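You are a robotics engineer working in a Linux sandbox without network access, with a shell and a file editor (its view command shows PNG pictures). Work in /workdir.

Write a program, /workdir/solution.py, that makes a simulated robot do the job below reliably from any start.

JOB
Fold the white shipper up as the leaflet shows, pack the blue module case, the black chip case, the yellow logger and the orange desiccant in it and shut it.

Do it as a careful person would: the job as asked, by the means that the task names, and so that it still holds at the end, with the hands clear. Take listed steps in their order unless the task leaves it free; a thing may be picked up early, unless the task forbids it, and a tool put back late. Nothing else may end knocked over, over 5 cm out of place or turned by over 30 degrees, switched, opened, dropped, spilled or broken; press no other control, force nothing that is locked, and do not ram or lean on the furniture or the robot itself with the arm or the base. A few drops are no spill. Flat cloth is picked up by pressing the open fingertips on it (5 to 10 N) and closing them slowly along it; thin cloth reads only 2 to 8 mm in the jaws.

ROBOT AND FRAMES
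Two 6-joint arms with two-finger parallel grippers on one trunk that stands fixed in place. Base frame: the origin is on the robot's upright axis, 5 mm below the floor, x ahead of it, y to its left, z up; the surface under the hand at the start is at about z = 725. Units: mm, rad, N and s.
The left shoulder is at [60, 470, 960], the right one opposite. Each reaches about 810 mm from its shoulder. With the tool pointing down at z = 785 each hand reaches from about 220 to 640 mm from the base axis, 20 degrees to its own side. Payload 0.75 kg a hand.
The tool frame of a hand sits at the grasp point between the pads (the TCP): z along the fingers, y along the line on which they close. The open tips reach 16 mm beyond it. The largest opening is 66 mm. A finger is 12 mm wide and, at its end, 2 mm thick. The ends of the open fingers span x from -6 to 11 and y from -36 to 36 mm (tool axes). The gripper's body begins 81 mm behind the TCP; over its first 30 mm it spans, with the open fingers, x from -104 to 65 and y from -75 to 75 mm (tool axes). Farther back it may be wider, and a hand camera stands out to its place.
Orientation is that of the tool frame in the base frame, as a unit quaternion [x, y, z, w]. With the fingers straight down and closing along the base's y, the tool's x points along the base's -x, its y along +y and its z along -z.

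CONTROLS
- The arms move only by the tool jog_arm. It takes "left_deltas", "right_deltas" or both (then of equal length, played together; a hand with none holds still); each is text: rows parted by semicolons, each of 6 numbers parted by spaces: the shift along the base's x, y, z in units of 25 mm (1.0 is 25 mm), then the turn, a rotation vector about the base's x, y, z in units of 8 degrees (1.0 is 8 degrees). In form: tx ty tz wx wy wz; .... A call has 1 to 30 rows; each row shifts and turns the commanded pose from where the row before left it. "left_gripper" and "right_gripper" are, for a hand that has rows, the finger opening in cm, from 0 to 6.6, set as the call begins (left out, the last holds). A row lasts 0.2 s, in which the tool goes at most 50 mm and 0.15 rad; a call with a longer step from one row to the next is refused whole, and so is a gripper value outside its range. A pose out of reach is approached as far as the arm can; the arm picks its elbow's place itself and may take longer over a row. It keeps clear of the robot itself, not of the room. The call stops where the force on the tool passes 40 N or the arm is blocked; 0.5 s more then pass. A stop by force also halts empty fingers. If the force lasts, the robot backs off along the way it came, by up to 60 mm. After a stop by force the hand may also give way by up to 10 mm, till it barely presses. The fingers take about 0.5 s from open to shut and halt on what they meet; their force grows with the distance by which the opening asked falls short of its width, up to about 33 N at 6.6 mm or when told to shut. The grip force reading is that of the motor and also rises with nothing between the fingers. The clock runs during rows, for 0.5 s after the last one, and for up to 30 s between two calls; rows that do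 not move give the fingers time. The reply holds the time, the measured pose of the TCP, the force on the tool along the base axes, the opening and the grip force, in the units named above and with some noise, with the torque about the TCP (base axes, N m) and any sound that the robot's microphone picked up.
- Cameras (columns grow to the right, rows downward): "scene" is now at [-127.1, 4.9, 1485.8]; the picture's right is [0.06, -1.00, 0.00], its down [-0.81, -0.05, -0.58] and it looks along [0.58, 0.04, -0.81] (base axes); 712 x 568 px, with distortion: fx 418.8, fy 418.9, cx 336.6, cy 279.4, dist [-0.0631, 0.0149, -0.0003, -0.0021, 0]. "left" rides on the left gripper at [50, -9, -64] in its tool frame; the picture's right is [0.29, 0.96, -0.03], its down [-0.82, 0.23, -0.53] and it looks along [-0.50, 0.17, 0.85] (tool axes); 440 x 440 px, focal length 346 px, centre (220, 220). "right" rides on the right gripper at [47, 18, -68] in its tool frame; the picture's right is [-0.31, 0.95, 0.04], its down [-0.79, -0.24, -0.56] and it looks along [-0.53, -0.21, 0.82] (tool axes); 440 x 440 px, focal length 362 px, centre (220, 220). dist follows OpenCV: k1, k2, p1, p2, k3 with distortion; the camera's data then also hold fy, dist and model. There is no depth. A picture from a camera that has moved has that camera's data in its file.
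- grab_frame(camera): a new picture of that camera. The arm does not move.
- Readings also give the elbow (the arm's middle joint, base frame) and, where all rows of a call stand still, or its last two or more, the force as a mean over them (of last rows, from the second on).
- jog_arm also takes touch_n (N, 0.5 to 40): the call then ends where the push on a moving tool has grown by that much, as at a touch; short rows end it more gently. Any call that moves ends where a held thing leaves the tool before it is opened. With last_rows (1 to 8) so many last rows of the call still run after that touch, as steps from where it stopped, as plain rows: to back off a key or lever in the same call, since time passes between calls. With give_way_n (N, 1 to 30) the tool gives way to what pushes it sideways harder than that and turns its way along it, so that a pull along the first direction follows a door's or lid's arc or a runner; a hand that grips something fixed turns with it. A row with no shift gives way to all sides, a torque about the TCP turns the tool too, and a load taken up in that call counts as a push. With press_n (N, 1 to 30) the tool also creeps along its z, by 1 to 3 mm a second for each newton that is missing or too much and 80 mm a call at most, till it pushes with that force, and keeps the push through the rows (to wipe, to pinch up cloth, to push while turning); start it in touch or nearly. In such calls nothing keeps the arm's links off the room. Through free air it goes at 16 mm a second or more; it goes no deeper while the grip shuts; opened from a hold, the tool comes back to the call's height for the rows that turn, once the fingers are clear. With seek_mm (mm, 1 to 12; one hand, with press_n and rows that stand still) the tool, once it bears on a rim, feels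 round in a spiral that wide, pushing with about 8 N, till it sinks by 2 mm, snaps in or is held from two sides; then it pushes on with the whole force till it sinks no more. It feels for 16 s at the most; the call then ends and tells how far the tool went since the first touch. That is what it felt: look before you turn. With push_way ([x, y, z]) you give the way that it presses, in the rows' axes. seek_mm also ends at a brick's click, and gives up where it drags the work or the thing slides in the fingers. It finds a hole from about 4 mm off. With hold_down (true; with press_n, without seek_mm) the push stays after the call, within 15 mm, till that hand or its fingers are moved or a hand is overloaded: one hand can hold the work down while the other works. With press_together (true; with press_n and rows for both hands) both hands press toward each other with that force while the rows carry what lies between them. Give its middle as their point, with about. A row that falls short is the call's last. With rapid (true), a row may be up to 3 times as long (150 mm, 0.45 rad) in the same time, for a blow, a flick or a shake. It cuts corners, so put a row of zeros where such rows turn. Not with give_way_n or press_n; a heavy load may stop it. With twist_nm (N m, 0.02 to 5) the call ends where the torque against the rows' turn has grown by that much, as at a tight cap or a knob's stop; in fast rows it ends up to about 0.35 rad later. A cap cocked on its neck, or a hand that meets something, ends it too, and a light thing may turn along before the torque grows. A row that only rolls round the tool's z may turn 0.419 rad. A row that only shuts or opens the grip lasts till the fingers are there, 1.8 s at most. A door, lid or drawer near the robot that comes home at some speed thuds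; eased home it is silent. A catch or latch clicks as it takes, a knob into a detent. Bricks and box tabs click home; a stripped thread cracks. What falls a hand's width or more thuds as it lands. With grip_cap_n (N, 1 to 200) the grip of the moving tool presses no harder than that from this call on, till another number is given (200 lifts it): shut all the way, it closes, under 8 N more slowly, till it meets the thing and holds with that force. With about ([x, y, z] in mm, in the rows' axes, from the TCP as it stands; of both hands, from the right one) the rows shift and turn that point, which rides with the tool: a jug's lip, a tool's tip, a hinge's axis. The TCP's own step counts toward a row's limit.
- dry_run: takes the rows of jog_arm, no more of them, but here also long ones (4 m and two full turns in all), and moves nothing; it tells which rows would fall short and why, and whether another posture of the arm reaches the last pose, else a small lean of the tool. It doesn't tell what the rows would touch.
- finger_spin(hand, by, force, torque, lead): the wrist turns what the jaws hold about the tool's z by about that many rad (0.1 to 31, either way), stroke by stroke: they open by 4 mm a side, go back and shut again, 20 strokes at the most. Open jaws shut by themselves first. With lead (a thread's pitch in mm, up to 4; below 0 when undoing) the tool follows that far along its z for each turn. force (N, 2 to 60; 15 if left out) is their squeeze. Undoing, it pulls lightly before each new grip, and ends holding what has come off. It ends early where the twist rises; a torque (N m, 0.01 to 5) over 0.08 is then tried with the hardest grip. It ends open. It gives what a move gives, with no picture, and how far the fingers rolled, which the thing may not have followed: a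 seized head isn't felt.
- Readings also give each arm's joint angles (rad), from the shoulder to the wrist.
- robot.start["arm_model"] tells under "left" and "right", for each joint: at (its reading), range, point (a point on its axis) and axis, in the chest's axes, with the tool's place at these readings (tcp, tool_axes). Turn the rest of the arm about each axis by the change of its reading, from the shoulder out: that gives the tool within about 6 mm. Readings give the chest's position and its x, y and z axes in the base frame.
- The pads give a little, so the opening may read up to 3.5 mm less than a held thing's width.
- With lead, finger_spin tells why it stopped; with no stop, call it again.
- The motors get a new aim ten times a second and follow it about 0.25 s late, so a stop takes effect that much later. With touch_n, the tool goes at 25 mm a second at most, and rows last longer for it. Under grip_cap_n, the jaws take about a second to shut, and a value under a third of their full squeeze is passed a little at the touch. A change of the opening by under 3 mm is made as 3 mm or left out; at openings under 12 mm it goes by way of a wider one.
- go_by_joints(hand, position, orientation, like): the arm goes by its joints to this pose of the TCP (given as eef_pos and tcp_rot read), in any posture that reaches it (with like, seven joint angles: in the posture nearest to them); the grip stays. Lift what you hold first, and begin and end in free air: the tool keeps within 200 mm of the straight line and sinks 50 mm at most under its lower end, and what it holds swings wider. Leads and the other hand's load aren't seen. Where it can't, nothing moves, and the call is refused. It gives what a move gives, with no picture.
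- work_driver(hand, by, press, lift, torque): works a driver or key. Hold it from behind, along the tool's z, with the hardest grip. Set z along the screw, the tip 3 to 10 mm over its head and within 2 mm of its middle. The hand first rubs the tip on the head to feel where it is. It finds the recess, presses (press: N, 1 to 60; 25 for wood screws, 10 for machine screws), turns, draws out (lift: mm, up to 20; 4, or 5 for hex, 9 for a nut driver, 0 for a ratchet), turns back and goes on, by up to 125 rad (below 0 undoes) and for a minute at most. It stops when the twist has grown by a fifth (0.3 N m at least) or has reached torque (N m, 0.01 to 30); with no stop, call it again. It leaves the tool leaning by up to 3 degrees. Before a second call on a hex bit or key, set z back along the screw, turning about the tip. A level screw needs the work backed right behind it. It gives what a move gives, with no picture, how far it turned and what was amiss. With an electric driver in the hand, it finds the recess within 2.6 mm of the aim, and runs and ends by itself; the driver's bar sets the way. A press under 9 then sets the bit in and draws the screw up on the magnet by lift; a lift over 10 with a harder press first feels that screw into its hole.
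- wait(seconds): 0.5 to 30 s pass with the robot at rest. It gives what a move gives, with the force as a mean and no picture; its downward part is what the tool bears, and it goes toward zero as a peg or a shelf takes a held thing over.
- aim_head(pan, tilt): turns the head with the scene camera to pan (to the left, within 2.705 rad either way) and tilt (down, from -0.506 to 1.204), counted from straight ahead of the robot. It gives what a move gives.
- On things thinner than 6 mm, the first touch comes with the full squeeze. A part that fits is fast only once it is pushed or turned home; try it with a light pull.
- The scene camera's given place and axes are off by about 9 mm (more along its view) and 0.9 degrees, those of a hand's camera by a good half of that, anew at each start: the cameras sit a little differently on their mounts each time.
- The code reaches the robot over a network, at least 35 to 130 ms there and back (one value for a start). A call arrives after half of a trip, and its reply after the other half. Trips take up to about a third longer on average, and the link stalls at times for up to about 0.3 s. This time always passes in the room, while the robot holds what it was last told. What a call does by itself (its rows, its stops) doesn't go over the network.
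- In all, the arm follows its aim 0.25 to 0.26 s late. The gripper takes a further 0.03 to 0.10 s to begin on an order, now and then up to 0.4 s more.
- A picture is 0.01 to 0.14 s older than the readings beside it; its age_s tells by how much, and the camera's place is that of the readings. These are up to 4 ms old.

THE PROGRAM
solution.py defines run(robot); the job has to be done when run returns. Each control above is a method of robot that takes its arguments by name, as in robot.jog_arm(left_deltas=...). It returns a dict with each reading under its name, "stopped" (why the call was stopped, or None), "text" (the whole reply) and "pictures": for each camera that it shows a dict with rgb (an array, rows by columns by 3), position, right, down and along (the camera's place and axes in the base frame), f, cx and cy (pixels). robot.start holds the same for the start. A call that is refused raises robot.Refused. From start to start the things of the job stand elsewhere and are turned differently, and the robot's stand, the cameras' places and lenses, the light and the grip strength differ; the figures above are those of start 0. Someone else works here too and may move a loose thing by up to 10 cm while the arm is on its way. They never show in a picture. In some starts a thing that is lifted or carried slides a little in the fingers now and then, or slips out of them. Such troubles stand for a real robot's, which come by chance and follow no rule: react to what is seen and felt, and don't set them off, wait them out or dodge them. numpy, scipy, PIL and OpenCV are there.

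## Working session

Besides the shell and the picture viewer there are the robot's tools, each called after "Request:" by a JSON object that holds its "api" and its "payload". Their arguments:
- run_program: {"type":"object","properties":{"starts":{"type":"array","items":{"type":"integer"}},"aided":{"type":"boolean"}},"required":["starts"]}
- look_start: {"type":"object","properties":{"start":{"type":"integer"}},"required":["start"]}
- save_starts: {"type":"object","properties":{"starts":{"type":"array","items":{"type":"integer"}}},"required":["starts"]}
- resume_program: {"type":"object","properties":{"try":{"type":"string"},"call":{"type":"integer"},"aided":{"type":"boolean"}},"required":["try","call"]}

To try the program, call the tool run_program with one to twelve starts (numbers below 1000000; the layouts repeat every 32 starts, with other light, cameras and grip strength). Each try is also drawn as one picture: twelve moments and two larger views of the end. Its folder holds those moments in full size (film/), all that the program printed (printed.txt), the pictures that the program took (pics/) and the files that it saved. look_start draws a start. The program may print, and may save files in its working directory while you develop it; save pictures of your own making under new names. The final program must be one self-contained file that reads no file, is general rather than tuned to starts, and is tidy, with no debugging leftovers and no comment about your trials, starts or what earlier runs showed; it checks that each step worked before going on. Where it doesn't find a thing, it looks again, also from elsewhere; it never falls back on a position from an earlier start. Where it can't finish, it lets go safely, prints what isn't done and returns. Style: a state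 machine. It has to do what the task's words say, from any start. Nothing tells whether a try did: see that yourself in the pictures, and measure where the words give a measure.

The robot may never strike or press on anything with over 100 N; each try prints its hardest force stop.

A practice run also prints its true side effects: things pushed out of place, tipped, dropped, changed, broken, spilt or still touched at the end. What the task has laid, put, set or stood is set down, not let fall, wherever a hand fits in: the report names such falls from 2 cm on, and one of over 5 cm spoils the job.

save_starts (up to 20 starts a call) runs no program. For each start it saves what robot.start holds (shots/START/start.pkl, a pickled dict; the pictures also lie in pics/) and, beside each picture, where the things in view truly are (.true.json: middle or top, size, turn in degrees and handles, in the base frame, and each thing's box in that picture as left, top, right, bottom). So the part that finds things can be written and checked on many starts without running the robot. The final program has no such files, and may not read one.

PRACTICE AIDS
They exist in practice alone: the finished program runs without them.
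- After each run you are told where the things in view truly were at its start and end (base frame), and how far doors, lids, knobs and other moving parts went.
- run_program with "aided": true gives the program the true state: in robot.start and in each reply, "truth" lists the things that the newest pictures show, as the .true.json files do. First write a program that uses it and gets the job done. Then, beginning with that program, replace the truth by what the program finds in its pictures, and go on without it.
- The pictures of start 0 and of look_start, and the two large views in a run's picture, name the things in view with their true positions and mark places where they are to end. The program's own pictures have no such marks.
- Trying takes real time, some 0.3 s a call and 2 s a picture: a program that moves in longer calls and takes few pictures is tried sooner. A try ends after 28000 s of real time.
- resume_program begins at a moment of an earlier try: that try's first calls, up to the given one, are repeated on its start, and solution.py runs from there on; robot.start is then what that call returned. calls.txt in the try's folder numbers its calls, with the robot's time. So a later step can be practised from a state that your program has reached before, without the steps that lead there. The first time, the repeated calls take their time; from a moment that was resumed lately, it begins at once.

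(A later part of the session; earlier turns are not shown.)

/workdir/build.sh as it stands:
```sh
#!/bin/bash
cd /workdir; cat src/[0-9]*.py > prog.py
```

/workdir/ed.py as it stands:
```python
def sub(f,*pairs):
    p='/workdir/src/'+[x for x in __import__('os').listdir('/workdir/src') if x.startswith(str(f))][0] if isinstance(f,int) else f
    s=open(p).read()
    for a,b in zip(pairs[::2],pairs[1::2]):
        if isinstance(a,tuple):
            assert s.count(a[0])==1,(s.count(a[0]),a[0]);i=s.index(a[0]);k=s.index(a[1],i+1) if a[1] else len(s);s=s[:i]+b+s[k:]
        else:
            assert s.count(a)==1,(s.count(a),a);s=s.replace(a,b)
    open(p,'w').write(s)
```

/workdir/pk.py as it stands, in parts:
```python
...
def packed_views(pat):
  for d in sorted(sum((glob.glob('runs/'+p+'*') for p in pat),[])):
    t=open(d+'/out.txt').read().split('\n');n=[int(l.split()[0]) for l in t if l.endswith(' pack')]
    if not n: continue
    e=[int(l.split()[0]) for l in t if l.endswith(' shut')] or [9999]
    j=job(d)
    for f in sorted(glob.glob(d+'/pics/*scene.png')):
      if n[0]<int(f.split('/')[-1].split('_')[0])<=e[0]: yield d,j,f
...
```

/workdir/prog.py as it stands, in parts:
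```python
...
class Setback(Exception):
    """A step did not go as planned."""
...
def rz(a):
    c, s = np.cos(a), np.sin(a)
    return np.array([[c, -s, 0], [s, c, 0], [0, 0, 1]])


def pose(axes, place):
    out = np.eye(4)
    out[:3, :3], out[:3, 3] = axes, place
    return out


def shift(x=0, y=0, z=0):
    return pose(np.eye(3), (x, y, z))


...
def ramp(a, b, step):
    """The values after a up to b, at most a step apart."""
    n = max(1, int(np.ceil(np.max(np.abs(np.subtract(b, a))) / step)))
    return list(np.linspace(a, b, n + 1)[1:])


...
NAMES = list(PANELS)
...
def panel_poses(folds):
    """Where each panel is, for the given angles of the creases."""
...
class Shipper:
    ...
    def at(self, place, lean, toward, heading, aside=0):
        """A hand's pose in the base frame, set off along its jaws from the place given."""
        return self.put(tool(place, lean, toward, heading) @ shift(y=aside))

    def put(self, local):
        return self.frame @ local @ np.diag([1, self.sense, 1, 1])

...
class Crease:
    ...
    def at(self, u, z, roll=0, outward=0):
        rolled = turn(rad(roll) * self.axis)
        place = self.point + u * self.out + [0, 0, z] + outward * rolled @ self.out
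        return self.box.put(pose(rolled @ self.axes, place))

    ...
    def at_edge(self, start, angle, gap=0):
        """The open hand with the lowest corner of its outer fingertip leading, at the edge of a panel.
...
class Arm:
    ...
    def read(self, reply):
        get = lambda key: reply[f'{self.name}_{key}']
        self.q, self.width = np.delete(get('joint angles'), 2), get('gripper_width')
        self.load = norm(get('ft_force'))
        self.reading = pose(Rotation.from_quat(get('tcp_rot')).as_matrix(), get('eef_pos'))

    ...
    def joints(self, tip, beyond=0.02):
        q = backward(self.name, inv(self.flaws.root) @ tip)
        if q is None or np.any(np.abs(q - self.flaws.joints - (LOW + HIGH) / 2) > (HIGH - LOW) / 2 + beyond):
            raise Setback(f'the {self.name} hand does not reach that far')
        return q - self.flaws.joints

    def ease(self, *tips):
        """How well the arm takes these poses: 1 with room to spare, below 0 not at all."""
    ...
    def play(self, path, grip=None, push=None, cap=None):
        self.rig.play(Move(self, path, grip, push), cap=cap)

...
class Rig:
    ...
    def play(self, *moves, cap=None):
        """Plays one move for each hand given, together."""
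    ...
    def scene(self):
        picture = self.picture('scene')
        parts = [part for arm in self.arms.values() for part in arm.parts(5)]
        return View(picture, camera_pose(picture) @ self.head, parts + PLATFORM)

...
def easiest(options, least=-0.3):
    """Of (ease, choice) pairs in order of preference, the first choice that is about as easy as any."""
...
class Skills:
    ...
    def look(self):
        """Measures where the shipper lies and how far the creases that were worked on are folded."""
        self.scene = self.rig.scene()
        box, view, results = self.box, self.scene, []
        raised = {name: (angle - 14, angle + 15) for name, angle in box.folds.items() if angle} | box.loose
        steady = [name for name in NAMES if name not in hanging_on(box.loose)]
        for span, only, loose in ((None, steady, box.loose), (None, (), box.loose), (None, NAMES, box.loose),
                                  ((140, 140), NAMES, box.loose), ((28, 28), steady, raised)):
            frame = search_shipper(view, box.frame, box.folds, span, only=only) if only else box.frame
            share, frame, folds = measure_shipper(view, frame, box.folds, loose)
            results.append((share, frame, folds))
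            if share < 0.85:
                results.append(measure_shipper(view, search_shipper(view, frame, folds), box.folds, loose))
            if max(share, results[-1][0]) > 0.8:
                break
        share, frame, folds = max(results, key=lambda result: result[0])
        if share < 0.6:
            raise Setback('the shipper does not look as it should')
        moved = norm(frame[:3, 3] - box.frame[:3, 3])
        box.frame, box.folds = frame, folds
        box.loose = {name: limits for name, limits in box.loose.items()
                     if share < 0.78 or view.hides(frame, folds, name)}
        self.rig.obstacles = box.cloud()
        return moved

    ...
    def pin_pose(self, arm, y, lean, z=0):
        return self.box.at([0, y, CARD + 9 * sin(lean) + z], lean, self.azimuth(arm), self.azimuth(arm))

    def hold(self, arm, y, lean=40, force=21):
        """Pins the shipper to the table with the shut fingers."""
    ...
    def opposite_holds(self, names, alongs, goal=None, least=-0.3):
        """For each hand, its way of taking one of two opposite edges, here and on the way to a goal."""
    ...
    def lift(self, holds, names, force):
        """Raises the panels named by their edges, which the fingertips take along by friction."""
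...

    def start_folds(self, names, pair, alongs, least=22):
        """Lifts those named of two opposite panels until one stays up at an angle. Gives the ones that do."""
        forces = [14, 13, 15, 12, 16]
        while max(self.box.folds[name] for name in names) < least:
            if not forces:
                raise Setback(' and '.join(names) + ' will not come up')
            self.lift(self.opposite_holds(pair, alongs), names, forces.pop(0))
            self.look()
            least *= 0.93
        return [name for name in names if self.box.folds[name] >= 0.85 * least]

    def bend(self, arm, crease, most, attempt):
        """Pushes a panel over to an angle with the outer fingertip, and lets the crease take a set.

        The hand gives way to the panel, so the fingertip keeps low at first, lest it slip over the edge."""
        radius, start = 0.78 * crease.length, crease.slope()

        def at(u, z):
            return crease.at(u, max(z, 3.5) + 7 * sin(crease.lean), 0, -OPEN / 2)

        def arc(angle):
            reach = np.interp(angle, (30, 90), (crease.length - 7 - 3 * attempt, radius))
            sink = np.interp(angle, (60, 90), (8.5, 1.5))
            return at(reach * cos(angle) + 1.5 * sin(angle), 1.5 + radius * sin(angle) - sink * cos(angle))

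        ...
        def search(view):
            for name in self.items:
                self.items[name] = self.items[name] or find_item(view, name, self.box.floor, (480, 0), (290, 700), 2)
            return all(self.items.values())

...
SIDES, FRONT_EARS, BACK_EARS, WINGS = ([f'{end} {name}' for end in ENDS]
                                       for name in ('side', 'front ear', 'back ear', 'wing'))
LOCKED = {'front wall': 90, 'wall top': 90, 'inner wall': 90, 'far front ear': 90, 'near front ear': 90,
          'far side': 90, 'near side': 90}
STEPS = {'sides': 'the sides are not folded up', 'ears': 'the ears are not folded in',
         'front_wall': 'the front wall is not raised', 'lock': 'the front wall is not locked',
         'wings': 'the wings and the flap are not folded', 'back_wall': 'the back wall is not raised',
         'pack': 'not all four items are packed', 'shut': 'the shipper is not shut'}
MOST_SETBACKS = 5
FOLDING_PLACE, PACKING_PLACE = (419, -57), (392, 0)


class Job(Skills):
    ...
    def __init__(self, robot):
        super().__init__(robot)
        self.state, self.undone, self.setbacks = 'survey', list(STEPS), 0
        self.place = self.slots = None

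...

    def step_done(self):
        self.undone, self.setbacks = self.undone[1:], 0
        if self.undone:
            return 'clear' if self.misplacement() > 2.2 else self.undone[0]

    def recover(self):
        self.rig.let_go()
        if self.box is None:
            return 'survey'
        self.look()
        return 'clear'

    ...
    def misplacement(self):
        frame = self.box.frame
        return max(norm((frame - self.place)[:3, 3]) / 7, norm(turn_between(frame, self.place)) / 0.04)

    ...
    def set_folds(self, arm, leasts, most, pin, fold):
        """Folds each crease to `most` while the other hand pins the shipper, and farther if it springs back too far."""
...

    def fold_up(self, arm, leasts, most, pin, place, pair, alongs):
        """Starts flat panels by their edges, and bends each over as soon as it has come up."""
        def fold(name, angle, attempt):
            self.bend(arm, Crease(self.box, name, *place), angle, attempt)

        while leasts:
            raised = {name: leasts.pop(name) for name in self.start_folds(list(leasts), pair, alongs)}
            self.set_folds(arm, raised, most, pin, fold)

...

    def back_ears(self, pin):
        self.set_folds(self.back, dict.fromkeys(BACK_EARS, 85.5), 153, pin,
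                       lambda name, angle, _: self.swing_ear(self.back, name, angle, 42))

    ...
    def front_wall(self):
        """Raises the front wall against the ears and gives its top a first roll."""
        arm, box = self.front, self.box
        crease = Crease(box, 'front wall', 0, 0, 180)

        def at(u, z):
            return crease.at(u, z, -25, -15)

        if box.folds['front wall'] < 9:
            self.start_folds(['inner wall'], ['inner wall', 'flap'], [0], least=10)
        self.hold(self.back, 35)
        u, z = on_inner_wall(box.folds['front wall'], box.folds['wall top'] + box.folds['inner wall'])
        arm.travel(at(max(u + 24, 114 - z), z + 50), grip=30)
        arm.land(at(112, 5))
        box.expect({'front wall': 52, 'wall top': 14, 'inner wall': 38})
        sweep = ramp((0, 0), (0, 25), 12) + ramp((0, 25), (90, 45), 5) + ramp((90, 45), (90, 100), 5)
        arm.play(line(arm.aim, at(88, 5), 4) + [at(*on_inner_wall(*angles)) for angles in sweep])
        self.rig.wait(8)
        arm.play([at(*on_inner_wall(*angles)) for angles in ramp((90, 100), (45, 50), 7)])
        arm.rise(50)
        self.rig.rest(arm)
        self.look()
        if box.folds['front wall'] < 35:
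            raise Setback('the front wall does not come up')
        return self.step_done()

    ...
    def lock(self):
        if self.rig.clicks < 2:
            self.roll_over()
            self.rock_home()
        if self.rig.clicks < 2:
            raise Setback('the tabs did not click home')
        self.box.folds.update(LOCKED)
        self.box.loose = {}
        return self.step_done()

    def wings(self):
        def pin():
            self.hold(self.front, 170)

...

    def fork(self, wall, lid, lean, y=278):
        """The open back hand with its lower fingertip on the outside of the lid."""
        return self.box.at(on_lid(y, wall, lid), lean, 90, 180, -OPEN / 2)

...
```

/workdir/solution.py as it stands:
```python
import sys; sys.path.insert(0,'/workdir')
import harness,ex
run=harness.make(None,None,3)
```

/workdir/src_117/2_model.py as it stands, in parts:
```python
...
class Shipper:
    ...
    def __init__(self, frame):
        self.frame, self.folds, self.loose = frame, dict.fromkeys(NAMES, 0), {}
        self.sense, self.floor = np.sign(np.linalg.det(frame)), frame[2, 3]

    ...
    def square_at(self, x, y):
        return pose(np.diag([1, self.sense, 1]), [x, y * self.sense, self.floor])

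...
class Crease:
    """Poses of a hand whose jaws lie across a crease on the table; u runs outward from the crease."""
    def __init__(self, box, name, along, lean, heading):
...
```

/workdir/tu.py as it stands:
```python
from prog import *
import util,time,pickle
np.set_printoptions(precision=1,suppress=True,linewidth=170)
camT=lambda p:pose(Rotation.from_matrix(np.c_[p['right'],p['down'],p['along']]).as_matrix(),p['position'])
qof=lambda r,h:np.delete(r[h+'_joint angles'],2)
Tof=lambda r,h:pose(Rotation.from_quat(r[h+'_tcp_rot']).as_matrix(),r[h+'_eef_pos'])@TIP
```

View /workdir/v/a.png

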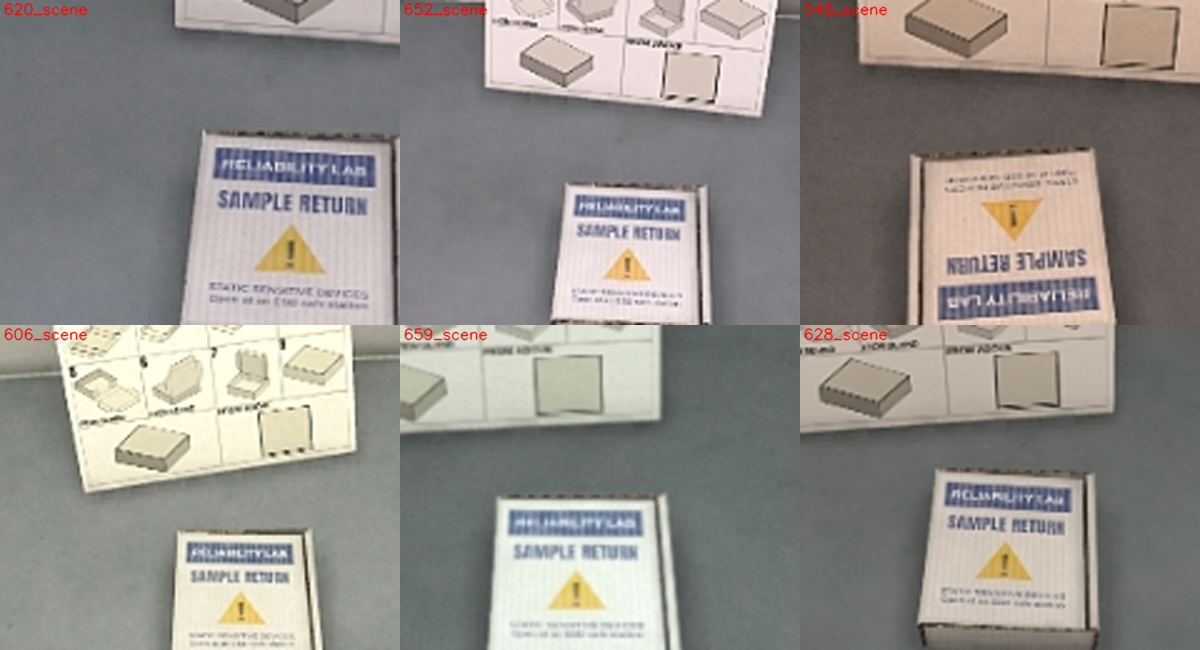

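```bash
cd /workdir && export OMP_NUM_THREADS=1 OPENBLAS_NUM_THREADS=1; grep -n "class Shipper" -A10 src/2_model.py | grep -n "loose"; python3 - <<'E'
from ed import sub
import re
sub(6,("    def start_folds(","    def bend("),"",
"crease.length - 7 - 3 * attempt","crease.length - 9 - 3 * attempt",
"""        raised = {name: (angle - 14, angle + 15) for name, angle in box.folds.items() if angle} | box.loose
""","""        raised = {name: (angle - 14, angle + 15) for name, angle in box.folds.items()
                  if angle and name not in box.locked} | box.loose
""")
s=open('src/2_model.py').read()
m=re.search(r'class Shipper:.*?def __init__.*?\n(.*?)\n\n',s,re.S);print(m.group(1))
open('src/2_model.py','w').write(s[:m.end(1)]+"\n        self.locked = []"+s[m.end(1):])
sub(7,"""        self.box.loose = {}
""","""        self.box.loose, self.box.locked = {}, list(LOCKED)
""",
"""'wings': 'the wings and the flap are not folded', 'back_wall': 'the back wall is not raised',
         'pack': 'not all four items are packed', 'shut'""","""'wings': 'the wings are not folded', 'flap': 'the flap is not folded',
         'back_wall': 'the back wall is not raised', 'pack': 'not all four items are packed',
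         'shut'""",
"MOST_SETBACKS = 5\n","MOST_SETBACKS = 5\nSQUEEZES = (14, 13, 15, 12, 16)\n",
"self.state, self.undone, self.setbacks = 'survey', list(STEPS), 0","self.state, self.undone, self.setbacks, self.lifts = 'survey', list(STEPS), 0, 0",
("    def step_done(","    def recover("),'''    def go_on(self):
        return 'clear' if self.misplacement() > 2.2 else self.undone[0]

    def step_done(self):
        self.undone, self.setbacks, self.lifts = self.undone[1:], 0, 0
        return self.go_on() if self.undone else None

''',
("    def fold_up(","    def back_ears("),
'''    def start_folds(self, names, pair, alongs):
        """Lifts those named of two opposite panels by their edges, with another squeeze each time."""
        if self.lifts == len(SQUEEZES):
            self.lifts = 0
            raise Setback(' and '.join(names) + ' will not come up')
        self.lifts += 1
        self.lift(self.opposite_holds(pair, alongs), names, SQUEEZES[self.lifts - 1])
        self.look()
        return self.go_on()

    def fold_up(self, arm, leasts, most, pin, place, pair, alongs):
        """Bends over those of the panels that have come up far enough or, if none has, lifts them."""
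        short = {name: self.box.folds[name] for name, least in leasts.items() if self.box.folds[name] < least - 3}
        enough = 23 - 1.5 * self.lifts
        if not short:
            return self.step_done()
        if max(short.values()) < enough:
            return self.start_folds(list(short), pair, alongs)
        self.set_folds(arm, {name: leasts[name] for name in short if short[name] > 0.85 * enough}, most, pin,
                       lambda name, *how: self.bend(arm, Crease(self.box, name, *place), *how))
        self.lifts = 0
        return self.go_on()

    def sides(self):
        return self.fold_up(self.front, {'far side': 83, 'near side': 86}, 150, lambda: self.hold(self.back, 25),
                            (-20, 37, -90), SIDES, (20, 0, 45, -25, -50))

''',
"            self.start_folds(['inner wall'], ['inner wall', 'flap'], [0], least=10)","            return self.start_folds(['inner wall'], ['inner wall', 'flap'], [0])",
"if box.folds['front wall'] < 9:","if max(box.folds['front wall'], box.folds['inner wall']) < 9:",
("        def pin():\n            self.hold(self.front, 170)","    def fork("),
"""        return self.fold_up(self.back, {'far wing': 85, 'near wing': 89}, 147, lambda: self.hold(self.front, 170),
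                            (220, 30, 90), WINGS, (205, 194))

    def flap(self):
        return self.fold_up(self.back, {'flap': 57}, 112, lambda: self.hold(self.front, 170),
                            (0, 0, 180), ['front wall', 'flap'], [0])

""")
E
./build.sh; sed -n 38,60p mock.py | cut -c1-200; python3 mock.py | cut -c1-150 | grep -v "^[0-9]* 419,-*57\( [a-z]*\)*$" | head -5; python3 - <<'E'
import pickle
from prog import *
for s,ns in ((33,(291,306,325,341)),(50,(348,372,391,407))):
  for n in ns:
    v,box,T,t,bias=pickle.load(open(f'runs/117_start{s}/look{n}.pkl','rb'));print(n,t['centre'][:2],t['yaw'],end=' | ')
j,_=pickle.load(open('runs/117_start33/275.pkl','rb'))
for y in (-70,-57,-50,-42,-35,-25):
  j.box.frame=j.box.square_at(419,y);print('\n',y,[round(j.front.ease(j.pin_pose(j.front,170,40),j.pin_pose(j.front,170,40,85)),2)],end='')
E
```

```text
5:148-        self.frame, self.folds, self.loose = frame, dict.fromkeys(NAMES, 0), {}
11:154-            ends = [self.folds[name] - 15, self.folds[name] + 15, angle - margin, angle + margin, *self.loose.get(name, ())]
        self.frame, self.folds, self.loose = frame, dict.fromkeys(NAMES, 0), {}
        self.sense, self.floor = np.sign(np.linalg.det(frame)), frame[2, 3]
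        return r
    j.transfer=transfer
    def play2(*moves,cap=None):
        A=j.rig.arms;P={h:[a.aim] for h,a in A.items()};P.update({v.arm.name:v.path for v in moves});play(*moves,cap=cap)
        for h,o in (('left','right'),('right','left')): m.note('cmd',hand_gap(A[h].command@TIP,m.w[h],apply(A[o].aim,np.vstack([edgepts(p) for p in hand_parts(m.w[o])]))))
        for k in range(0,max(map(len,P.values())),2):
            T={h:p[min(k,len(p)-1)] for h,p in P.items()}
            if norm(T['left'][:3,3]-T['right'][:3,3])<350: m.note('arms',hand_gap(T['left'],m.w['left'],apply(T['right'],np.vstack([edgepts(p) for p in hand_parts(m.w['right'])]))))
            for v in moves:
                h=v.arm.name;q=v.arm.joints(T[h]);H=np.vstack([apply(x,np.vstack(HAND_PARTS)) for x in (T[h],forward(h,q))])
                m.note('body',np.maximum(H[:,0]-197,H[:,2]-870).min());m.note('q5',q[4]);m.note('q3',q[2]);m.note('lim',min(*(HIGH-q),*(q-LOW)))
    j.rig.play=play2
    try:
        while (n:=j.state): j.state=getattr(j,n)();out+=["%d,%d"%tuple(j.place[:2,3])]*(n=="survey")
    except Setback as e: out.append(('SETBACK',n,str(e),[f.lineno for f in traceback.extract_tb(e.__traceback__) if f.filename.endswith('prog.py')][:4]))
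    except Exception: out.append(traceback.format_exc()[-400:])
    lim=dict(cmd=-99,row=.03,arms=5,body=-2,q5=.12,q3=.5,lim=0)
    return ' '.join(map(str,[i,*out,*[f'{k}:{v[0]}@{v[1]}'.replace(' ','') for k,v in m.worst.items() if v[0]<lim[k]]]))
if __name__=='__main__':
    with Pool(2) as p:
        for o in p.imap(one,list(map(int,sys.argv[1:])) or range(32)): print(o,flush=True)
291 [432.0, -56.0] 1.0 | 306 [433.0, -55.0] 2.0 | 325 [434.0, -53.0] 3.0 | 341 [435.0, -51.0] 3.0 | 348 [424.0, -35.0] 3.0 | 372 [428.0, -33.0] 8.0 | 391 [425.0, -30.0] 7.0 | 407 [426.0, -27.0] 7.0 | 
 -70 [np.float64(0.76)]
 -57 [np.float64(0.37)]
 -50 [np.float64(0.13)]
 -42 [np.float64(-0.18)]
 -35 [np.float64(-0.51)]
 -25 [np.float64(-1.14)]
```

```bash
cd /workdir && export OMP_NUM_THREADS=1 OPENBLAS_NUM_THREADS=1; python3 - <<'E'
import pickle
from prog import *
j,_=pickle.load(open('runs/117_start33/275.pkl','rb'));b=j.box
for P in ((419,-57),(410,-80),(410,-100),(400,-100),(410,-125),(410,-150)):
  out=[]
  for dx,dy,dw in ((0,0,0),(10,12,-.06),(-10,12,.06),(-12,-10,.06),(10,-12,0)):
    b.frame=b.square_at(P[0]+dx,P[1]+dy)@pose(rz(dw),[0,0,0]);b.folds.update({'far wing':0,'near wing':0})
    pin=j.front.ease(j.pin_pose(j.front,170,40),j.pin_pose(j.front,170,40,85))
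    H=j.opposite_holds(WINGS,(205,194),least=-99);lift=min(a.ease(c.at_edge(0,0,7),shift(z=60)@c.at_edge(0,0,7),c.at_edge(0,50)) for a,c in H.items())
    bend=min(j.back.ease(*[Crease(b,n,220,30,90).at(u,z,0,-33) for u,z in ((52,76),(52,8),(-35,20))]) for n in WINGS)
    ridge=j.front.ease(b.at([0,-72,95],64,-90,180),b.at([0,-72,53],64,-90,180))
    fork=j.back.ease(j.fork(5,1,55,370),j.fork(5,1,55),j.fork(40,10,60),j.fork(90,15,43))
    out.append((pin,lift,bend,ridge,fork))
  print(P,np.round(out[0],1),np.min(out,0).round(1),[(c.name[:3],c.lean) for c in H.values()])
E
```

```text
(419, -57) [0.4 0.3 0.9 1.  1. ] [-0.5 -0.2 -0.3  1.   1. ] [('nea', 48), ('far', 45)]
(410, -80) [1.  0.8 0.8 1.  1. ] [ 0.6  0.3 -1.2  1.   1. ] [('nea', 38), ('far', 45)]
(410, -100) [1.  1.  0.7 1.  1. ] [ 1.   0.3 -1.2  1.   1. ] [('nea', 38), ('far', 45)]
(400, -100) [1.  1.  0.5 1.  1. ] [ 1.  -0.6 -2.2  1.   1. ] [('nea', 38), ('far', 45)]
(410, -125) [1.  1.  0.7 1.  1. ] [ 1.   0.3 -1.2  1.   1. ] [('nea', 38), ('far', 45)]
(410, -150) [1.  0.9 0.6 1.  0.9] [ 1.   0.3 -1.3  1.   0.2] [('nea', 38), ('far', 45)]
```

```bash
cd /workdir && export OMP_NUM_THREADS=1 OPENBLAS_NUM_THREADS=1; python3 - <<'E'
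from ed import sub
sub(2,"self.frame, self.folds, self.loose = frame, dict.fromkeys(NAMES, 0), {}","self.frame, self.folds, self.loose, self.locked = frame, dict.fromkeys(NAMES, 0), {}, []","\n        self.locked = []","")
sub(7,"FOLDING_PLACE, PACKING_PLACE = (419, -57), (392, 0)","TRAY_PLACE, LID_PLACE, PACKING_PLACE = (419, -57), (421, -108), (392, 0)",
"square_at(*FOLDING_PLACE)","square_at(*TRAY_PLACE)",
"""list(LOCKED)
""","""list(LOCKED)
        self.place = self.box.square_at(*LID_PLACE)
""",
"""        zones = [(frame, (162, -212, 360)) for frame in frames] + [(self.place, (180, -220, 378))]
""","""        front = -130 if self.box.locked else -212
        zones = [(frame, (162, front, 360)) for frame in frames] + [(self.place, (180, front - 8, 378))]
""")
E
./build.sh; python3 mock.py | cut -c1-150 | grep -v "^[0-9]* 419,-*57\( [a-z]*\)*$" | head -5; cp prog.py solution.py
```

```text
0 419,-57 ('SETBACK', 'back_wall', 'no hand reaches it', [1741, 1066])
1 419,-57 ('SETBACK', 'back_wall', 'no hand reaches it', [1741, 1066])
2 419,-57 blu yel ('SETBACK', 'back_wall', 'no hand reaches it', [1741, 1066])
3 419,-57 yel ora ('SETBACK', 'back_wall', 'no hand reaches it', [1741, 1066])
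4 419,-57 bla ('SETBACK', 'back_wall', 'no hand reaches it', [1741, 1066])
```

```bash
cd /workdir && export OMP_NUM_THREADS=1 OPENBLAS_NUM_THREADS=1; python3 - <<'E'
import pickle
from prog import *
np.set_printoptions(precision=2,suppress=True,linewidth=170)
j,_=pickle.load(open('runs/117_start33/275.pkl','rb'));box=j.box;arm=j.back
def flap(angle,y=328,x=0,f=62):
    poses = panel_poses({'back wall': 0.8 * angle, 'lid': 0.2 * angle, 'flap': f})
    return box.put(poses['flap'] @ pose([[-1, 0, 0], [0, 0, -1], [0, -1, 0]], [x,y,1.5]))
for Y in (-57,-70,-80,-90,-108):
  box.frame=box.square_at(421,Y)
  print(Y,[[round(float(arm.ease(flap(a,x=x,f=f))),1) for a in (57,52,47)] for x,f in ((0,62),(-50,62),(-50,68))],arm.joints(flap(57,x=-50),9))
E
```

```text
-57 [[0.7, 1.0, 1.0], [1.0, 1.0, 1.0], [1.0, 1.0, 1.0]] [ 0.97  0.71  1.01 -0.36  1.84  0.97]
-70 [[0.3, 1.0, 1.0], [1.0, 1.0, 1.0], [0.9, 1.0, 1.0]] [ 0.98  0.76  0.92 -0.36  1.89  0.97]
-80 [[-0.2, 1.0, 1.0], [1.0, 1.0, 1.0], [0.6, 1.0, 1.0]] [ 0.99  0.8   0.84 -0.36  1.92  0.97]
-90 [[-9.0, 0.8, 1.0], [0.9, 1.0, 1.0], [0.2, 1.0, 1.0]] [ 1.    0.85  0.75 -0.36  1.97  0.96]
-108 [[-9.0, 0.1, 1.0], [0.2, 1.0, 1.0], [-9.0, 0.7, 1.0]] [ 1.02  0.96  0.53 -0.36  2.07  0.95]
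```

```bash
cd /workdir && export OMP_NUM_THREADS=1 OPENBLAS_NUM_THREADS=1; python3 - <<'E'
from ed import sub
sub(7,"(421, -108)","(420, -88)",
"""            along = easiest((arm.ease(flap(0, 390, x), flap(57, x=x), flap(30, 380, x)), x) for x in (0, -25, -50))
""","""            most, along = easiest((arm.ease(flap(0, 390, x), flap(angle, x=x), flap(30, 380, x)), (angle, x))
                                  for angle in (57, 54, 51) for x in (0, -25, -50))
""","arm.play([flap(angle) for angle in range(0, 58, 3)])","arm.play([flap(angle) for angle in range(0, most + 1, 3)])",
"arm.play([flap(angle) for angle in range(55, 29, -5)])","arm.play([flap(angle) for angle in ramp(most, 30, 5)])")
E
./build.sh; python3 mock.py | cut -c1-150 | grep -v "^[0-9]* 419,-*57\( [a-z]*\)*$" | head -5; cp prog.py solution.py
```

```text
(no output)
```

Request:
{"api": "run_program", "payload": {"starts": [66,69,72,75,79,83,91,92]}}

```text
start 66: the program ran to its end; ended at 1497 s after 594 calls; force stops 0; side effects: none; picture: runs/118_start66/film.png
truly, at the start (base frame, mm): white shipper middle [375.0, 72.0, 716.0], turned 22.0 degrees; blue module case middle [436.0, 469.0, 723.0], turned 14.0 degrees; white shipper inside top [375.0, 74.0, 717.0], turned 22.0 degrees; black chip case middle [424.0, -349.0, 723.0], turned 164.0 degrees; yellow logger middle [515.0, -306.0, 724.0], turned 74.0 degrees; orange desiccant middle [308.0, 514.0, 723.0], turned 5.0 degrees; white shipper left front ear middle [302.0, -80.0, 716.0], turned to -0.0 degrees (shut 90.0, open 0.0); white shipper wall top middle [428.0, -56.0, 716.0], turned to -0.0 degrees (shut 90.0, open 0.0); white shipper inner wall middle [439.0, -81.0, 716.0], turned to -0.0 degrees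 (shut 90.0, open 0.0); white shipper front wall middle [418.0, -30.0, 716.0], turned to -0.0 degrees (shut 90.0, open 0.0); white shipper right lid wing middle [398.0, 321.0, 716.0], turned to 0.0 degrees (shut 90.0, open 0.0); white shipper right back ear middle [449.0, 223.0, 716.0], turned to 0.0 degrees (shut 90.0, open 0.0); white shipper left side middle [259.0, 24.0, 716.0], turned to 0.0 degrees (shut 90.0, open 0.0); white shipper lid middle [292.0, 273.0, 716.0], turned to 0.0 degrees (shut 90.0, open 0.0); white shipper back wall middle [333.0, 175.0, 716.0], turned to -0.0 degrees (shut 90.0, open 0.0); white shipper lid flap middle [253.0, 367.0, 716.0], turned to 0.0 degrees (shut 90.0, open 0.0)
truly, at the end (base frame, mm): orange desiccant middle [338.0, 27.0, 726.0], turned 32.0 degrees
truly, parts that move: white shipper left front ear turns from 90 (shut) to 0 (open) degrees: -0 at the start, -27.9 to 135.9 on the way, 89.6 at the end; white shipper wall top turns from 90 (shut) to 0 (open) degrees: -0 at the start, -0.5 to 91.4 on the way, 91.3 at the end; white shipper inner wall turns from 90 (shut) to 0 (open) degrees: -0 at the start, -0 to 117.1 on the way, 87.9 at the end; white shipper front wall turns from 90 (shut) to 0 (open) degrees: -0 at the start, -0.3 to 93.1 on the way, 89.4 at the end; white shipper right lid wing turns from 90 (shut) to 0 (open) degrees: 0 at the start, 0 to 146.8 on the way, 87.9 at the end; white shipper right back ear turns from 90 (shut) to 0 (open) degrees: 0 at the start, -68.3 to 152.1 on the way, 89.4 at the end; white shipper left side turns from 90 (shut) to 0 (open) degrees: 0 at the start, 0 to 146.6 on the way, 89.8 at the end; white shipper lid turns from 90 (shut) to 0 (open) degrees: 0 at the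 start, -2.4 to 94.8 on the way, 94.8 at the end

start 69: the program ran to its end; ended at 1585 s after 638 calls; force stops 0; side effects: none; picture: runs/118_start69/film.png
truly, at the start (base frame, mm): white shipper middle [448.0, -92.0, 726.0], turned 33.0 degrees; blue module case middle [337.0, 446.0, 734.0], turned -40.0 degrees; white shipper inside top [447.0, -91.0, 728.0], turned 33.0 degrees; black chip case middle [534.0, 261.0, 733.0], turned 125.0 degrees; yellow logger middle [494.0, -440.0, 734.0], turned -24.0 degrees; orange desiccant middle [401.0, -312.0, 735.0], turned -64.0 degrees; white shipper left side middle [342.0, -160.0, 726.0], turned to 0.0 degrees (shut 90.0, open 0.0); white shipper left back ear middle [282.0, -67.0, 726.0], turned to 0.0 degrees (shut 90.0, open 0.0); white shipper lid middle [331.0, 91.0, 726.0], turned to -0.0 degrees (shut 90.0, open 0.0); white shipper lid flap middle [276.0, 176.0, 726.0], turned to 0.0 degrees (shut 90.0, open 0.0); white shipper left front ear middle [403.0, -255.0, 726.0], turned to -0.0 degrees (shut 90.0, open 0.0); white shipper right lid wing middle [427.0, 156.0, 726.0], turned to 0.0 degrees (shut 90.0, open 0.0); white shipper back wall middle [388.0, 2.0, 726.0], turned to -0.0 degrees (shut 90.0, open 0.0); white shipper left lid wing middle [231.0, 31.0, 726.0], turned to 0.0 degrees (shut 90.0, open 0.0); white shipper front wall middle [509.0, -186.0, 726.0], turned to -0.0 degrees (shut 90.0, open 0.0); white shipper right back ear middle [494.0, 69.0, 726.0], turned to 0.0 degrees (shut 90.0, open 0.0)
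truly, at the end (base frame, mm): black chip case middle [350.0, -41.0, 736.0], turned 179.0 degrees
truly, parts that move: white shipper left side turns from 90 (shut) to 0 (open) degrees: 0 at the start, 0 to 146.9 on the way, 89.6 at the end; white shipper left back ear turns from 90 (shut) to 0 (open) degrees: 0 at the start, -28.3 to 152.8 on the way, 90.9 at the end; white shipper lid turns from 90 (shut) to 0 (open) degrees: -0 at the start, -2.4 to 93.8 on the way, 93.8 at the end; white shipper lid flap turns from 90 (shut) to 0 (open) degrees: 0 at the start, 0 to 117 on the way, 86.1 at the end; white shipper left front ear turns from 90 (shut) to 0 (open) degrees: -0 at the start, -28.3 to 128.9 on the way, 89.6 at the end; white shipper right lid wing turns from 90 (shut) to 0 (open) degrees: 0 at the start, 0 to 149.1 on the way, 88.7 at the end; white shipper back wall turns from 90 (shut) to 0 (open) degrees: -0 at the start, -0.2 to 90.6 on the way, 88.5 at the end; white shipper left lid wing turns from 90 (shut) to 0 (open) degrees: 0 at the start, 0 to 146.7 on the way, 87.9 at the end

start 72: the program ran to its end; ended at 1673 s after 678 calls; force stops 0; side effects: none; picture: runs/118_start72/film.png
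truly, at the start (base frame, mm): white shipper middle [420.0, -82.0, 731.0], turned -18.0 degrees; blue module case middle [435.0, -424.0, 738.0], turned -140.0 degrees; white shipper inside top [421.0, -81.0, 732.0], turned -18.0 degrees; black chip case middle [504.0, 342.0, 738.0], turned 120.0 degrees; yellow logger middle [257.0, -328.0, 738.0], turned -111.0 degrees; orange desiccant middle [567.0, 418.0, 738.0], turned -78.0 degrees; white shipper left back ear middle [335.0, 62.0, 731.0], turned to 0.0 degrees (shut 90.0, open 0.0); white shipper left lid wing middle [378.0, 163.0, 731.0], turned to 0.0 degrees (shut 90.0, open 0.0); white shipper wall top middle [377.0, -215.0, 731.0], turned to -0.0 degrees (shut 90.0, open 0.0); white shipper front wall middle [386.0, -188.0, 731.0], turned to -0.0 degrees (shut 90.0, open 0.0); white shipper back wall middle [455.0, 24.0, 731.0], turned to -0.0 degrees (shut 90.0, open 0.0); white shipper inner wall middle [369.0, -241.0, 731.0], turned to -0.0 degrees (shut 90.0, open 0.0); white shipper lid middle [487.0, 124.0, 731.0], turned to 0.0 degrees (shut 90.0, open 0.0); white shipper left side middle [300.0, -43.0, 731.0], turned to 0.0 degrees (shut 90.0, open 0.0); white shipper left front ear middle [266.0, -150.0, 731.0], turned to -0.0 degrees (shut 90.0, open 0.0); white shipper right front ear middle [506.0, -228.0, 731.0], turned to -0.0 degrees (shut 90.0, open 0.0)
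truly, at the end (base frame, mm): black chip case middle [432.0, 23.0, 741.0], turned 1.0 degrees
truly, parts that move: white shipper left back ear turns from 90 (shut) to 0 (open) degrees: 0 at the start, -28.9 to 149.7 on the way, 89.5 at the end; white shipper left lid wing turns from 90 (shut) to 0 (open) degrees: 0 at the start, 0 to 146.9 on the way, 87.9 at the end; white shipper wall top turns from 90 (shut) to 0 (open) degrees: -0 at the start, -1.3 to 92.4 on the way, 92.1 at the end; white shipper front wall turns from 90 (shut) to 0 (open) degrees: -0 at the start, -0 to 93.4 on the way, 89.4 at the end; white shipper back wall turns from 90 (shut) to 0 (open) degrees: -0 at the start, -0.5 to 90.5 on the way, 87.7 at the end; white shipper inner wall turns from 90 (shut) to 0 (open) degrees: -0 at the start, -0 to 110.9 on the way, 87.1 at the end; white shipper lid turns from 90 (shut) to 0 (open) degrees: 0 at the start, -2.3 to 94.7 on the way, 94.6 at the end; white shipper left side turns from 90 (shut) to 0 (open) degrees: 0 at the start, 0 to 147 on the way, 89.6 at the end
pack: the blue module case is not in the jaws

start 75: the program ran to its end; ended at 1760 s after 692 calls; force stops 0; side effects: none; picture: runs/118_start75/film.png
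truly, at the start (base frame, mm): white shipper middle [456.0, -57.0, 712.0], turned 21.0 degrees; blue module case middle [369.0, -369.0, 718.0], turned 156.0 degrees; white shipper inside top [455.0, -55.0, 713.0], turned 21.0 degrees; black chip case middle [465.0, 437.0, 720.0], turned -69.0 degrees; yellow logger middle [344.0, -275.0, 719.0], turned 45.0 degrees; orange desiccant middle [373.0, 487.0, 721.0], turned 176.0 degrees; white shipper lid flap middle [344.0, 242.0, 712.0], turned to 0.0 degrees (shut 90.0, open 0.0); white shipper lid middle [380.0, 147.0, 712.0], turned to 0.0 degrees (shut 90.0, open 0.0); white shipper right lid wing middle [487.0, 190.0, 712.0], turned to 0.0 degrees (shut 90.0, open 0.0); white shipper left lid wing middle [270.0, 109.0, 712.0], turned to 0.0 degrees (shut 90.0, open 0.0); white shipper back wall middle [417.0, 47.0, 712.0], turned to -0.0 degrees (shut 90.0, open 0.0); white shipper left side middle [338.0, -101.0, 712.0], turned to 0.0 degrees (shut 90.0, open 0.0); white shipper left front ear middle [378.0, -206.0, 712.0], turned to -0.0 degrees (shut 90.0, open 0.0); white shipper right back ear middle [535.0, 91.0, 712.0], turned to 0.0 degrees (shut 90.0, open 0.0); white shipper left back ear middle [299.0, 3.0, 712.0], turned to 0.0 degrees (shut 90.0, open 0.0); white shipper front wall middle [495.0, -161.0, 712.0], turned to -0.0 degrees (shut 90.0, open 0.0)
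truly, at the end (base frame, mm): black chip case middle [443.0, 33.0, 723.0], turned -1.0 degrees
truly, parts that move: white shipper lid flap turns from 90 (shut) to 0 (open) degrees: 0 at the start, 0 to 117.7 on the way, 86 at the end; white shipper lid turns from 90 (shut) to 0 (open) degrees: 0 at the start, -2.4 to 93.9 on the way, 93.9 at the end; white shipper right lid wing turns from 90 (shut) to 0 (open) degrees: 0 at the start, 0 to 149.6 on the way, 89.3 at the end; white shipper left lid wing turns from 90 (shut) to 0 (open) degrees: 0 at the start, 0 to 147.7 on the way, 87.9 at the end; white shipper back wall turns from 90 (shut) to 0 (open) degrees: -0 at the start, -0.5 to 90.5 on the way, 88.4 at the end; white shipper left side turns from 90 (shut) to 0 (open) degrees: 0 at the start, 0 to 146.5 on the way, 89.6 at the end; white shipper left front ear turns from 90 (shut) to 0 (open) degrees: -0 at the start, -27.9 to 133.7 on the way, 89.6 at the end; white shipper right back ear turns from 90 (shut) to 0 (open) degrees: 0 at the start, -69.6 to 151.7 on the way, 90.2 at the end
pack: the blue module case is not in the jaws

start 79: the program ran to its end; ended at 2205 s after 892 calls; force stops 0; side effects: none; picture: runs/118_start79/film.png
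truly, at the start (base frame, mm): white shipper middle [403.0, -52.0, 713.0], turned 22.0 degrees; blue module case middle [353.0, -425.0, 720.0], turned 161.0 degrees; white shipper inside top [402.0, -51.0, 714.0], turned 22.0 degrees; black chip case middle [371.0, -297.0, 720.0], turned 68.0 degrees; yellow logger middle [465.0, 301.0, 720.0], turned 39.0 degrees; orange desiccant middle [393.0, 429.0, 720.0], turned 62.0 degrees; white shipper right lid wing middle [429.0, 195.0, 713.0], turned to 0.0 degrees (shut 90.0, open 0.0); white shipper left front ear middle [328.0, -204.0, 713.0], turned to -0.0 degrees (shut 90.0, open 0.0); white shipper lid middle [322.0, 149.0, 713.0], turned to 0.0 degrees (shut 90.0, open 0.0); white shipper wall top middle [455.0, -182.0, 713.0], turned to -0.0 degrees (shut 90.0, open 0.0); white shipper lid flap middle [284.0, 243.0, 713.0], turned to 0.0 degrees (shut 90.0, open 0.0); white shipper front wall middle [444.0, -156.0, 713.0], turned to -0.0 degrees (shut 90.0, open 0.0); white shipper inner wall middle [465.0, -207.0, 713.0], turned to -0.0 degrees (shut 90.0, open 0.0); white shipper back wall middle [362.0, 51.0, 713.0], turned to -0.0 degrees (shut 90.0, open 0.0); white shipper right back ear middle [479.0, 97.0, 713.0], turned to 0.0 degrees (shut 90.0, open 0.0); white shipper left side middle [286.0, -99.0, 713.0], turned to 0.0 degrees (shut 90.0, open 0.0)
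truly, at the end (base frame, mm): yellow logger middle [434.0, 19.0, 723.0], turned -2.0 degrees
truly, parts that move: white shipper right lid wing turns from 90 (shut) to 0 (open) degrees: 0 at the start, 0 to 149.3 on the way, 88.8 at the end; white shipper left front ear turns from 90 (shut) to 0 (open) degrees: -0 at the start, -62.8 to 135.9 on the way, 89.6 at the end; white shipper lid turns from 90 (shut) to 0 (open) degrees: 0 at the start, -2.4 to 93.1 on the way, 93.1 at the end; white shipper wall top turns from 90 (shut) to 0 (open) degrees: -0 at the start, -0.9 to 91.3 on the way, 91.1 at the end; white shipper lid flap turns from 90 (shut) to 0 (open) degrees: 0 at the start, 0 to 118 on the way, 86.9 at the end; white shipper front wall turns from 90 (shut) to 0 (open) degrees: -0 at the start, -0 to 92.8 on the way, 89.4 at the end; white shipper inner wall turns from 90 (shut) to 0 (open) degrees: -0 at the start, -0 to 112.1 on the way, 88 at the end; white shipper back wall turns from 90 (shut) to 0 (open) degrees: -0 at the start, -0.1 to 90.5 on the way, 88.9 at the end
sides: near side will not stay folded
sides: near side will not stay folded
wings: near wing will not come up

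start 83: the program ran to its end; ended at 1452 s after 586 calls; force stops 0; side effects: none; picture: runs/118_start83/film.png
truly, at the start (base frame, mm): white shipper middle [402.0, -101.0, 724.0], turned 33.0 degrees; blue module case middle [503.0, 401.0, 731.0], turned 47.0 degrees; white shipper inside top [401.0, -100.0, 726.0], turned 33.0 degrees; black chip case middle [357.0, -420.0, 732.0], turned -60.0 degrees; yellow logger middle [524.0, -431.0, 731.0], turned -144.0 degrees; orange desiccant middle [459.0, 273.0, 731.0], turned 66.0 degrees; white shipper lid middle [282.0, 80.0, 724.0], turned to -0.0 degrees (shut 90.0, open 0.0); white shipper right lid wing middle [378.0, 147.0, 724.0], turned to 0.0 degrees (shut 90.0, open 0.0); white shipper left side middle [297.0, -170.0, 724.0], turned to 0.0 degrees (shut 90.0, open 0.0); white shipper back wall middle [341.0, -8.0, 724.0], turned to -0.0 degrees (shut 90.0, open 0.0); white shipper right back ear middle [446.0, 61.0, 724.0], turned to 0.0 degrees (shut 90.0, open 0.0); white shipper lid flap middle [227.0, 165.0, 724.0], turned to 0.0 degrees (shut 90.0, open 0.0); white shipper left back ear middle [236.0, -78.0, 724.0], turned to 0.0 degrees (shut 90.0, open 0.0); white shipper left front ear middle [359.0, -264.0, 724.0], turned to -0.0 degrees (shut 90.0, open 0.0); white shipper left lid wing middle [184.0, 19.0, 724.0], turned to 0.0 degrees (shut 90.0, open 0.0); white shipper front wall middle [463.0, -194.0, 724.0], turned to -0.0 degrees (shut 90.0, open 0.0)
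truly, at the end (base frame, mm): orange desiccant middle [325.0, 32.0, 734.0], turned 98.0 degrees
truly, parts that move: white shipper lid turns from 90 (shut) to 0 (open) degrees: -0 at the start, -2.3 to 93.8 on the way, 93.8 at the end; white shipper right lid wing turns from 90 (shut) to 0 (open) degrees: 0 at the start, 0 to 154.4 on the way, 92 at the end; white shipper left side turns from 90 (shut) to 0 (open) degrees: 0 at the start, 0 to 146.9 on the way, 89.7 at the end; white shipper back wall turns from 90 (shut) to 0 (open) degrees: -0 at the start, -0.2 to 90.5 on the way, 88.5 at the end; white shipper right back ear turns from 90 (shut) to 0 (open) degrees: 0 at the start, -70.1 to 149.4 on the way, 89.5 at the end; white shipper lid flap turns from 90 (shut) to 0 (open) degrees: 0 at the start, 0 to 117.3 on the way, 86.1 at the end; white shipper left back ear turns from 90 (shut) to 0 (open) degrees: 0 at the start, -28.1 to 147.4 on the way, 89.5 at the end; white shipper left front ear turns from 90 (shut) to 0 (open) degrees: -0 at the start, -28.2 to 135.9 on the way, 89.6 at the end

start 91: the program ran to its end; ended at 1972 s after 805 calls; force stops 0; side effects: none; picture: runs/118_start91/film.png
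truly, at the start (base frame, mm): white shipper middle [399.0, 141.0, 720.0], turned 143.0 degrees; blue module case middle [477.0, 390.0, 727.0], turned 20.0 degrees; white shipper inside top [398.0, 139.0, 722.0], turned 143.0 degrees; black chip case middle [350.0, 388.0, 727.0], turned -94.0 degrees; yellow logger middle [456.0, -342.0, 728.0], turned -169.0 degrees; orange desiccant middle [302.0, -281.0, 729.0], turned -94.0 degrees; white shipper lid middle [270.0, -33.0, 720.0], turned to -0.0 degrees (shut 90.0, open 0.0); white shipper left lid wing middle [361.0, -105.0, 720.0], turned to 0.0 degrees (shut 90.0, open 0.0); white shipper lid flap middle [209.0, -115.0, 720.0], turned to 0.0 degrees (shut 90.0, open 0.0); white shipper back wall middle [333.0, 52.0, 720.0], turned to -0.0 degrees (shut 90.0, open 0.0); white shipper left back ear middle [434.0, -23.0, 720.0], turned to 0.0 degrees (shut 90.0, open 0.0); white shipper right back ear middle [232.0, 127.0, 720.0], turned to 0.0 degrees (shut 90.0, open 0.0); white shipper inner wall middle [499.0, 274.0, 720.0], turned to -0.0 degrees (shut 90.0, open 0.0); white shipper wall top middle [483.0, 252.0, 720.0], turned to -0.0 degrees (shut 90.0, open 0.0); white shipper front wall middle [466.0, 230.0, 720.0], turned to -0.0 degrees (shut 90.0, open 0.0); white shipper right front ear middle [366.0, 306.0, 720.0], turned to -0.0 degrees (shut 90.0, open 0.0)
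truly, at the end (base frame, mm): black chip case middle [338.0, -27.0, 730.0], turned -178.0 degrees
truly, parts that move: white shipper lid turns from 90 (shut) to 0 (open) degrees: -0 at the start, -2.4 to 94 on the way, 94 at the end; white shipper left lid wing turns from 90 (shut) to 0 (open) degrees: 0 at the start, 0 to 148.2 on the way, 88.2 at the end; white shipper lid flap turns from 90 (shut) to 0 (open) degrees: 0 at the start, 0 to 117.2 on the way, 85.9 at the end; white shipper back wall turns from 90 (shut) to 0 (open) degrees: -0 at the start, -0.2 to 90.5 on the way, 88.3 at the end; white shipper left back ear turns from 90 (shut) to 0 (open) degrees: 0 at the start, -28.5 to 149.9 on the way, 89.5 at the end; white shipper right back ear turns from 90 (shut) to 0 (open) degrees: 0 at the start, -28.5 to 160.6 on the way, 95.7 at the end; white shipper inner wall turns from 90 (shut) to 0 (open) degrees: -0 at the start, -0 to 109.9 on the way, 88.4 at the end; white shipper wall top turns from 90 (shut) to 0 (open) degrees: -0 at the start, -0.7 to 91 on the way, 90.8 at the end
sides: near side will not come up

start 92: the program ran to its end; ended at 1794 s after 712 calls; force stops 0; side effects: none; picture: runs/118_start92/film.png
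truly, at the start (base frame, mm): white shipper middle [392.0, -98.0, 719.0], turned 176.0 degrees; blue module case middle [408.0, -509.0, 725.0], turned 18.0 degrees; white shipper inside top [392.0, -100.0, 720.0], turned 176.0 degrees; black chip case middle [249.0, -550.0, 727.0], turned -149.0 degrees; yellow logger middle [555.0, 170.0, 727.0], turned 21.0 degrees; orange desiccant middle [337.0, 196.0, 727.0], turned 62.0 degrees; white shipper lid flap middle [372.0, -416.0, 719.0], turned to 0.0 degrees (shut 90.0, open 0.0); white shipper right front ear middle [274.0, 22.0, 719.0], turned to -0.0 degrees (shut 90.0, open 0.0); white shipper lid middle [379.0, -315.0, 719.0], turned to 0.0 degrees (shut 90.0, open 0.0); white shipper right side middle [267.0, -90.0, 719.0], turned to 0.0 degrees (shut 90.0, open 0.0); white shipper left lid wing middle [494.0, -326.0, 719.0], turned to 0.0 degrees (shut 90.0, open 0.0); white shipper front wall middle [400.0, 13.0, 719.0], turned to -0.0 degrees (shut 90.0, open 0.0); white shipper wall top middle [401.0, 41.0, 719.0], turned to -0.0 degrees (shut 90.0, open 0.0); white shipper inner wall middle [403.0, 68.0, 719.0], turned to -0.0 degrees (shut 90.0, open 0.0); white shipper right lid wing middle [263.0, -311.0, 719.0], turned to 0.0 degrees (shut 90.0, open 0.0); white shipper right back ear middle [260.0, -201.0, 719.0], turned to 0.0 degrees (shut 90.0, open 0.0)
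truly, at the end (base frame, mm): yellow logger middle [432.0, 41.0, 730.0], turned 179.0 degrees
truly, parts that move: white shipper lid flap turns from 90 (shut) to 0 (open) degrees: 0 at the start, 0 to 119.2 on the way, 85 at the end; white shipper right front ear turns from 90 (shut) to 0 (open) degrees: -0 at the start, -27.9 to 137.5 on the way, 89.6 at the end; white shipper lid turns from 90 (shut) to 0 (open) degrees: 0 at the start, -2.3 to 94.6 on the way, 94.6 at the end; white shipper right side turns from 90 (shut) to 0 (open) degrees: 0 at the start, 0 to 146.6 on the way, 89.6 at the end; white shipper left lid wing turns from 90 (shut) to 0 (open) degrees: 0 at the start, 0 to 147.9 on the way, 87.9 at the end; white shipper front wall turns from 90 (shut) to 0 (open) degrees: -0 at the start, -0.1 to 92.7 on the way, 89.4 at the end; white shipper wall top turns from 90 (shut) to 0 (open) degrees: -0 at the start, -1.3 to 91.4 on the way, 91.1 at the end; white shipper inner wall turns from 90 (shut) to 0 (open) degrees: -0 at the start, -0 to 116.9 on the way, 88.1 at the end
```

```bash
cd /workdir; for d in runs/118*; do echo "$d: $(cut -c1-130 $d/printed.txt | head -8 | tr '\n' '|')"; done
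```

```text
runs/118_start66: 
runs/118_start69: 
runs/118_start72: pack: the blue module case is not in the jaws|
runs/118_start75: pack: the blue module case is not in the jaws|
runs/118_start79: sides: near side will not stay folded|sides: near side will not stay folded|wings: near wing will not come up|
runs/118_start83: 
runs/118_start91: sides: near side will not come up|
runs/118_start92: 
```

```bash
cd /workdir && cp prog.py good_prog.py; rm -rf src_117; cp -r src src_118; cat > fin.sh <<'E'
#!/bin/bash
# fin.sh RUN : v/a.png with, for each start, the packed shipper and the end
cd /workdir; python3 - $1 <<'P'
import sys,glob,cv2,numpy as np
T=[]
for d in sorted(glob.glob(f'runs/{sys.argv[1]}_*')):
    P=sorted(glob.glob(d+'/pics/*scene.png'),key=lambda f:int(f.split('/')[-1].split('_')[0]))
    e=cv2.imread(P[-1]);H,W=e.shape[:2];h=cv2.cvtColor(e,cv2.COLOR_BGR2HSV)
    m=((h[...,0]>100)&(h[...,0]<135)&(h[...,1]>60)&(h[...,2]>60));m[:,:W//2-90]=m[:,W//2+90:]=0;m[:H//2-70]=m[H//2+90:]=0
    y,x=[int(c.mean()) for c in np.nonzero(m)] if m.sum()>30 else (H//2,W//2)
    t=np.vstack([cv2.resize(cv2.imread(p)[y-55:y+65,x-70:x+70],(210,180),interpolation=cv2.INTER_CUBIC) for p in (P[-4],P[-1])])
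    cv2.putText(t,d.split('start')[1],(3,14),0,.5,(0,0,255),1,cv2.LINE_AA);T.append(t)
n=(len(T)+1)//2 if len(T)>6 else len(T);T+=[T[0]*0]*(-len(T)%n)
cv2.imwrite('v/a.png',np.vstack([np.hstack(T[i:i+n]) for i in range(0,len(T),n)]))
P
E
chmod +x fin.sh; ./fin.sh 118
```

```text
(no output)
```

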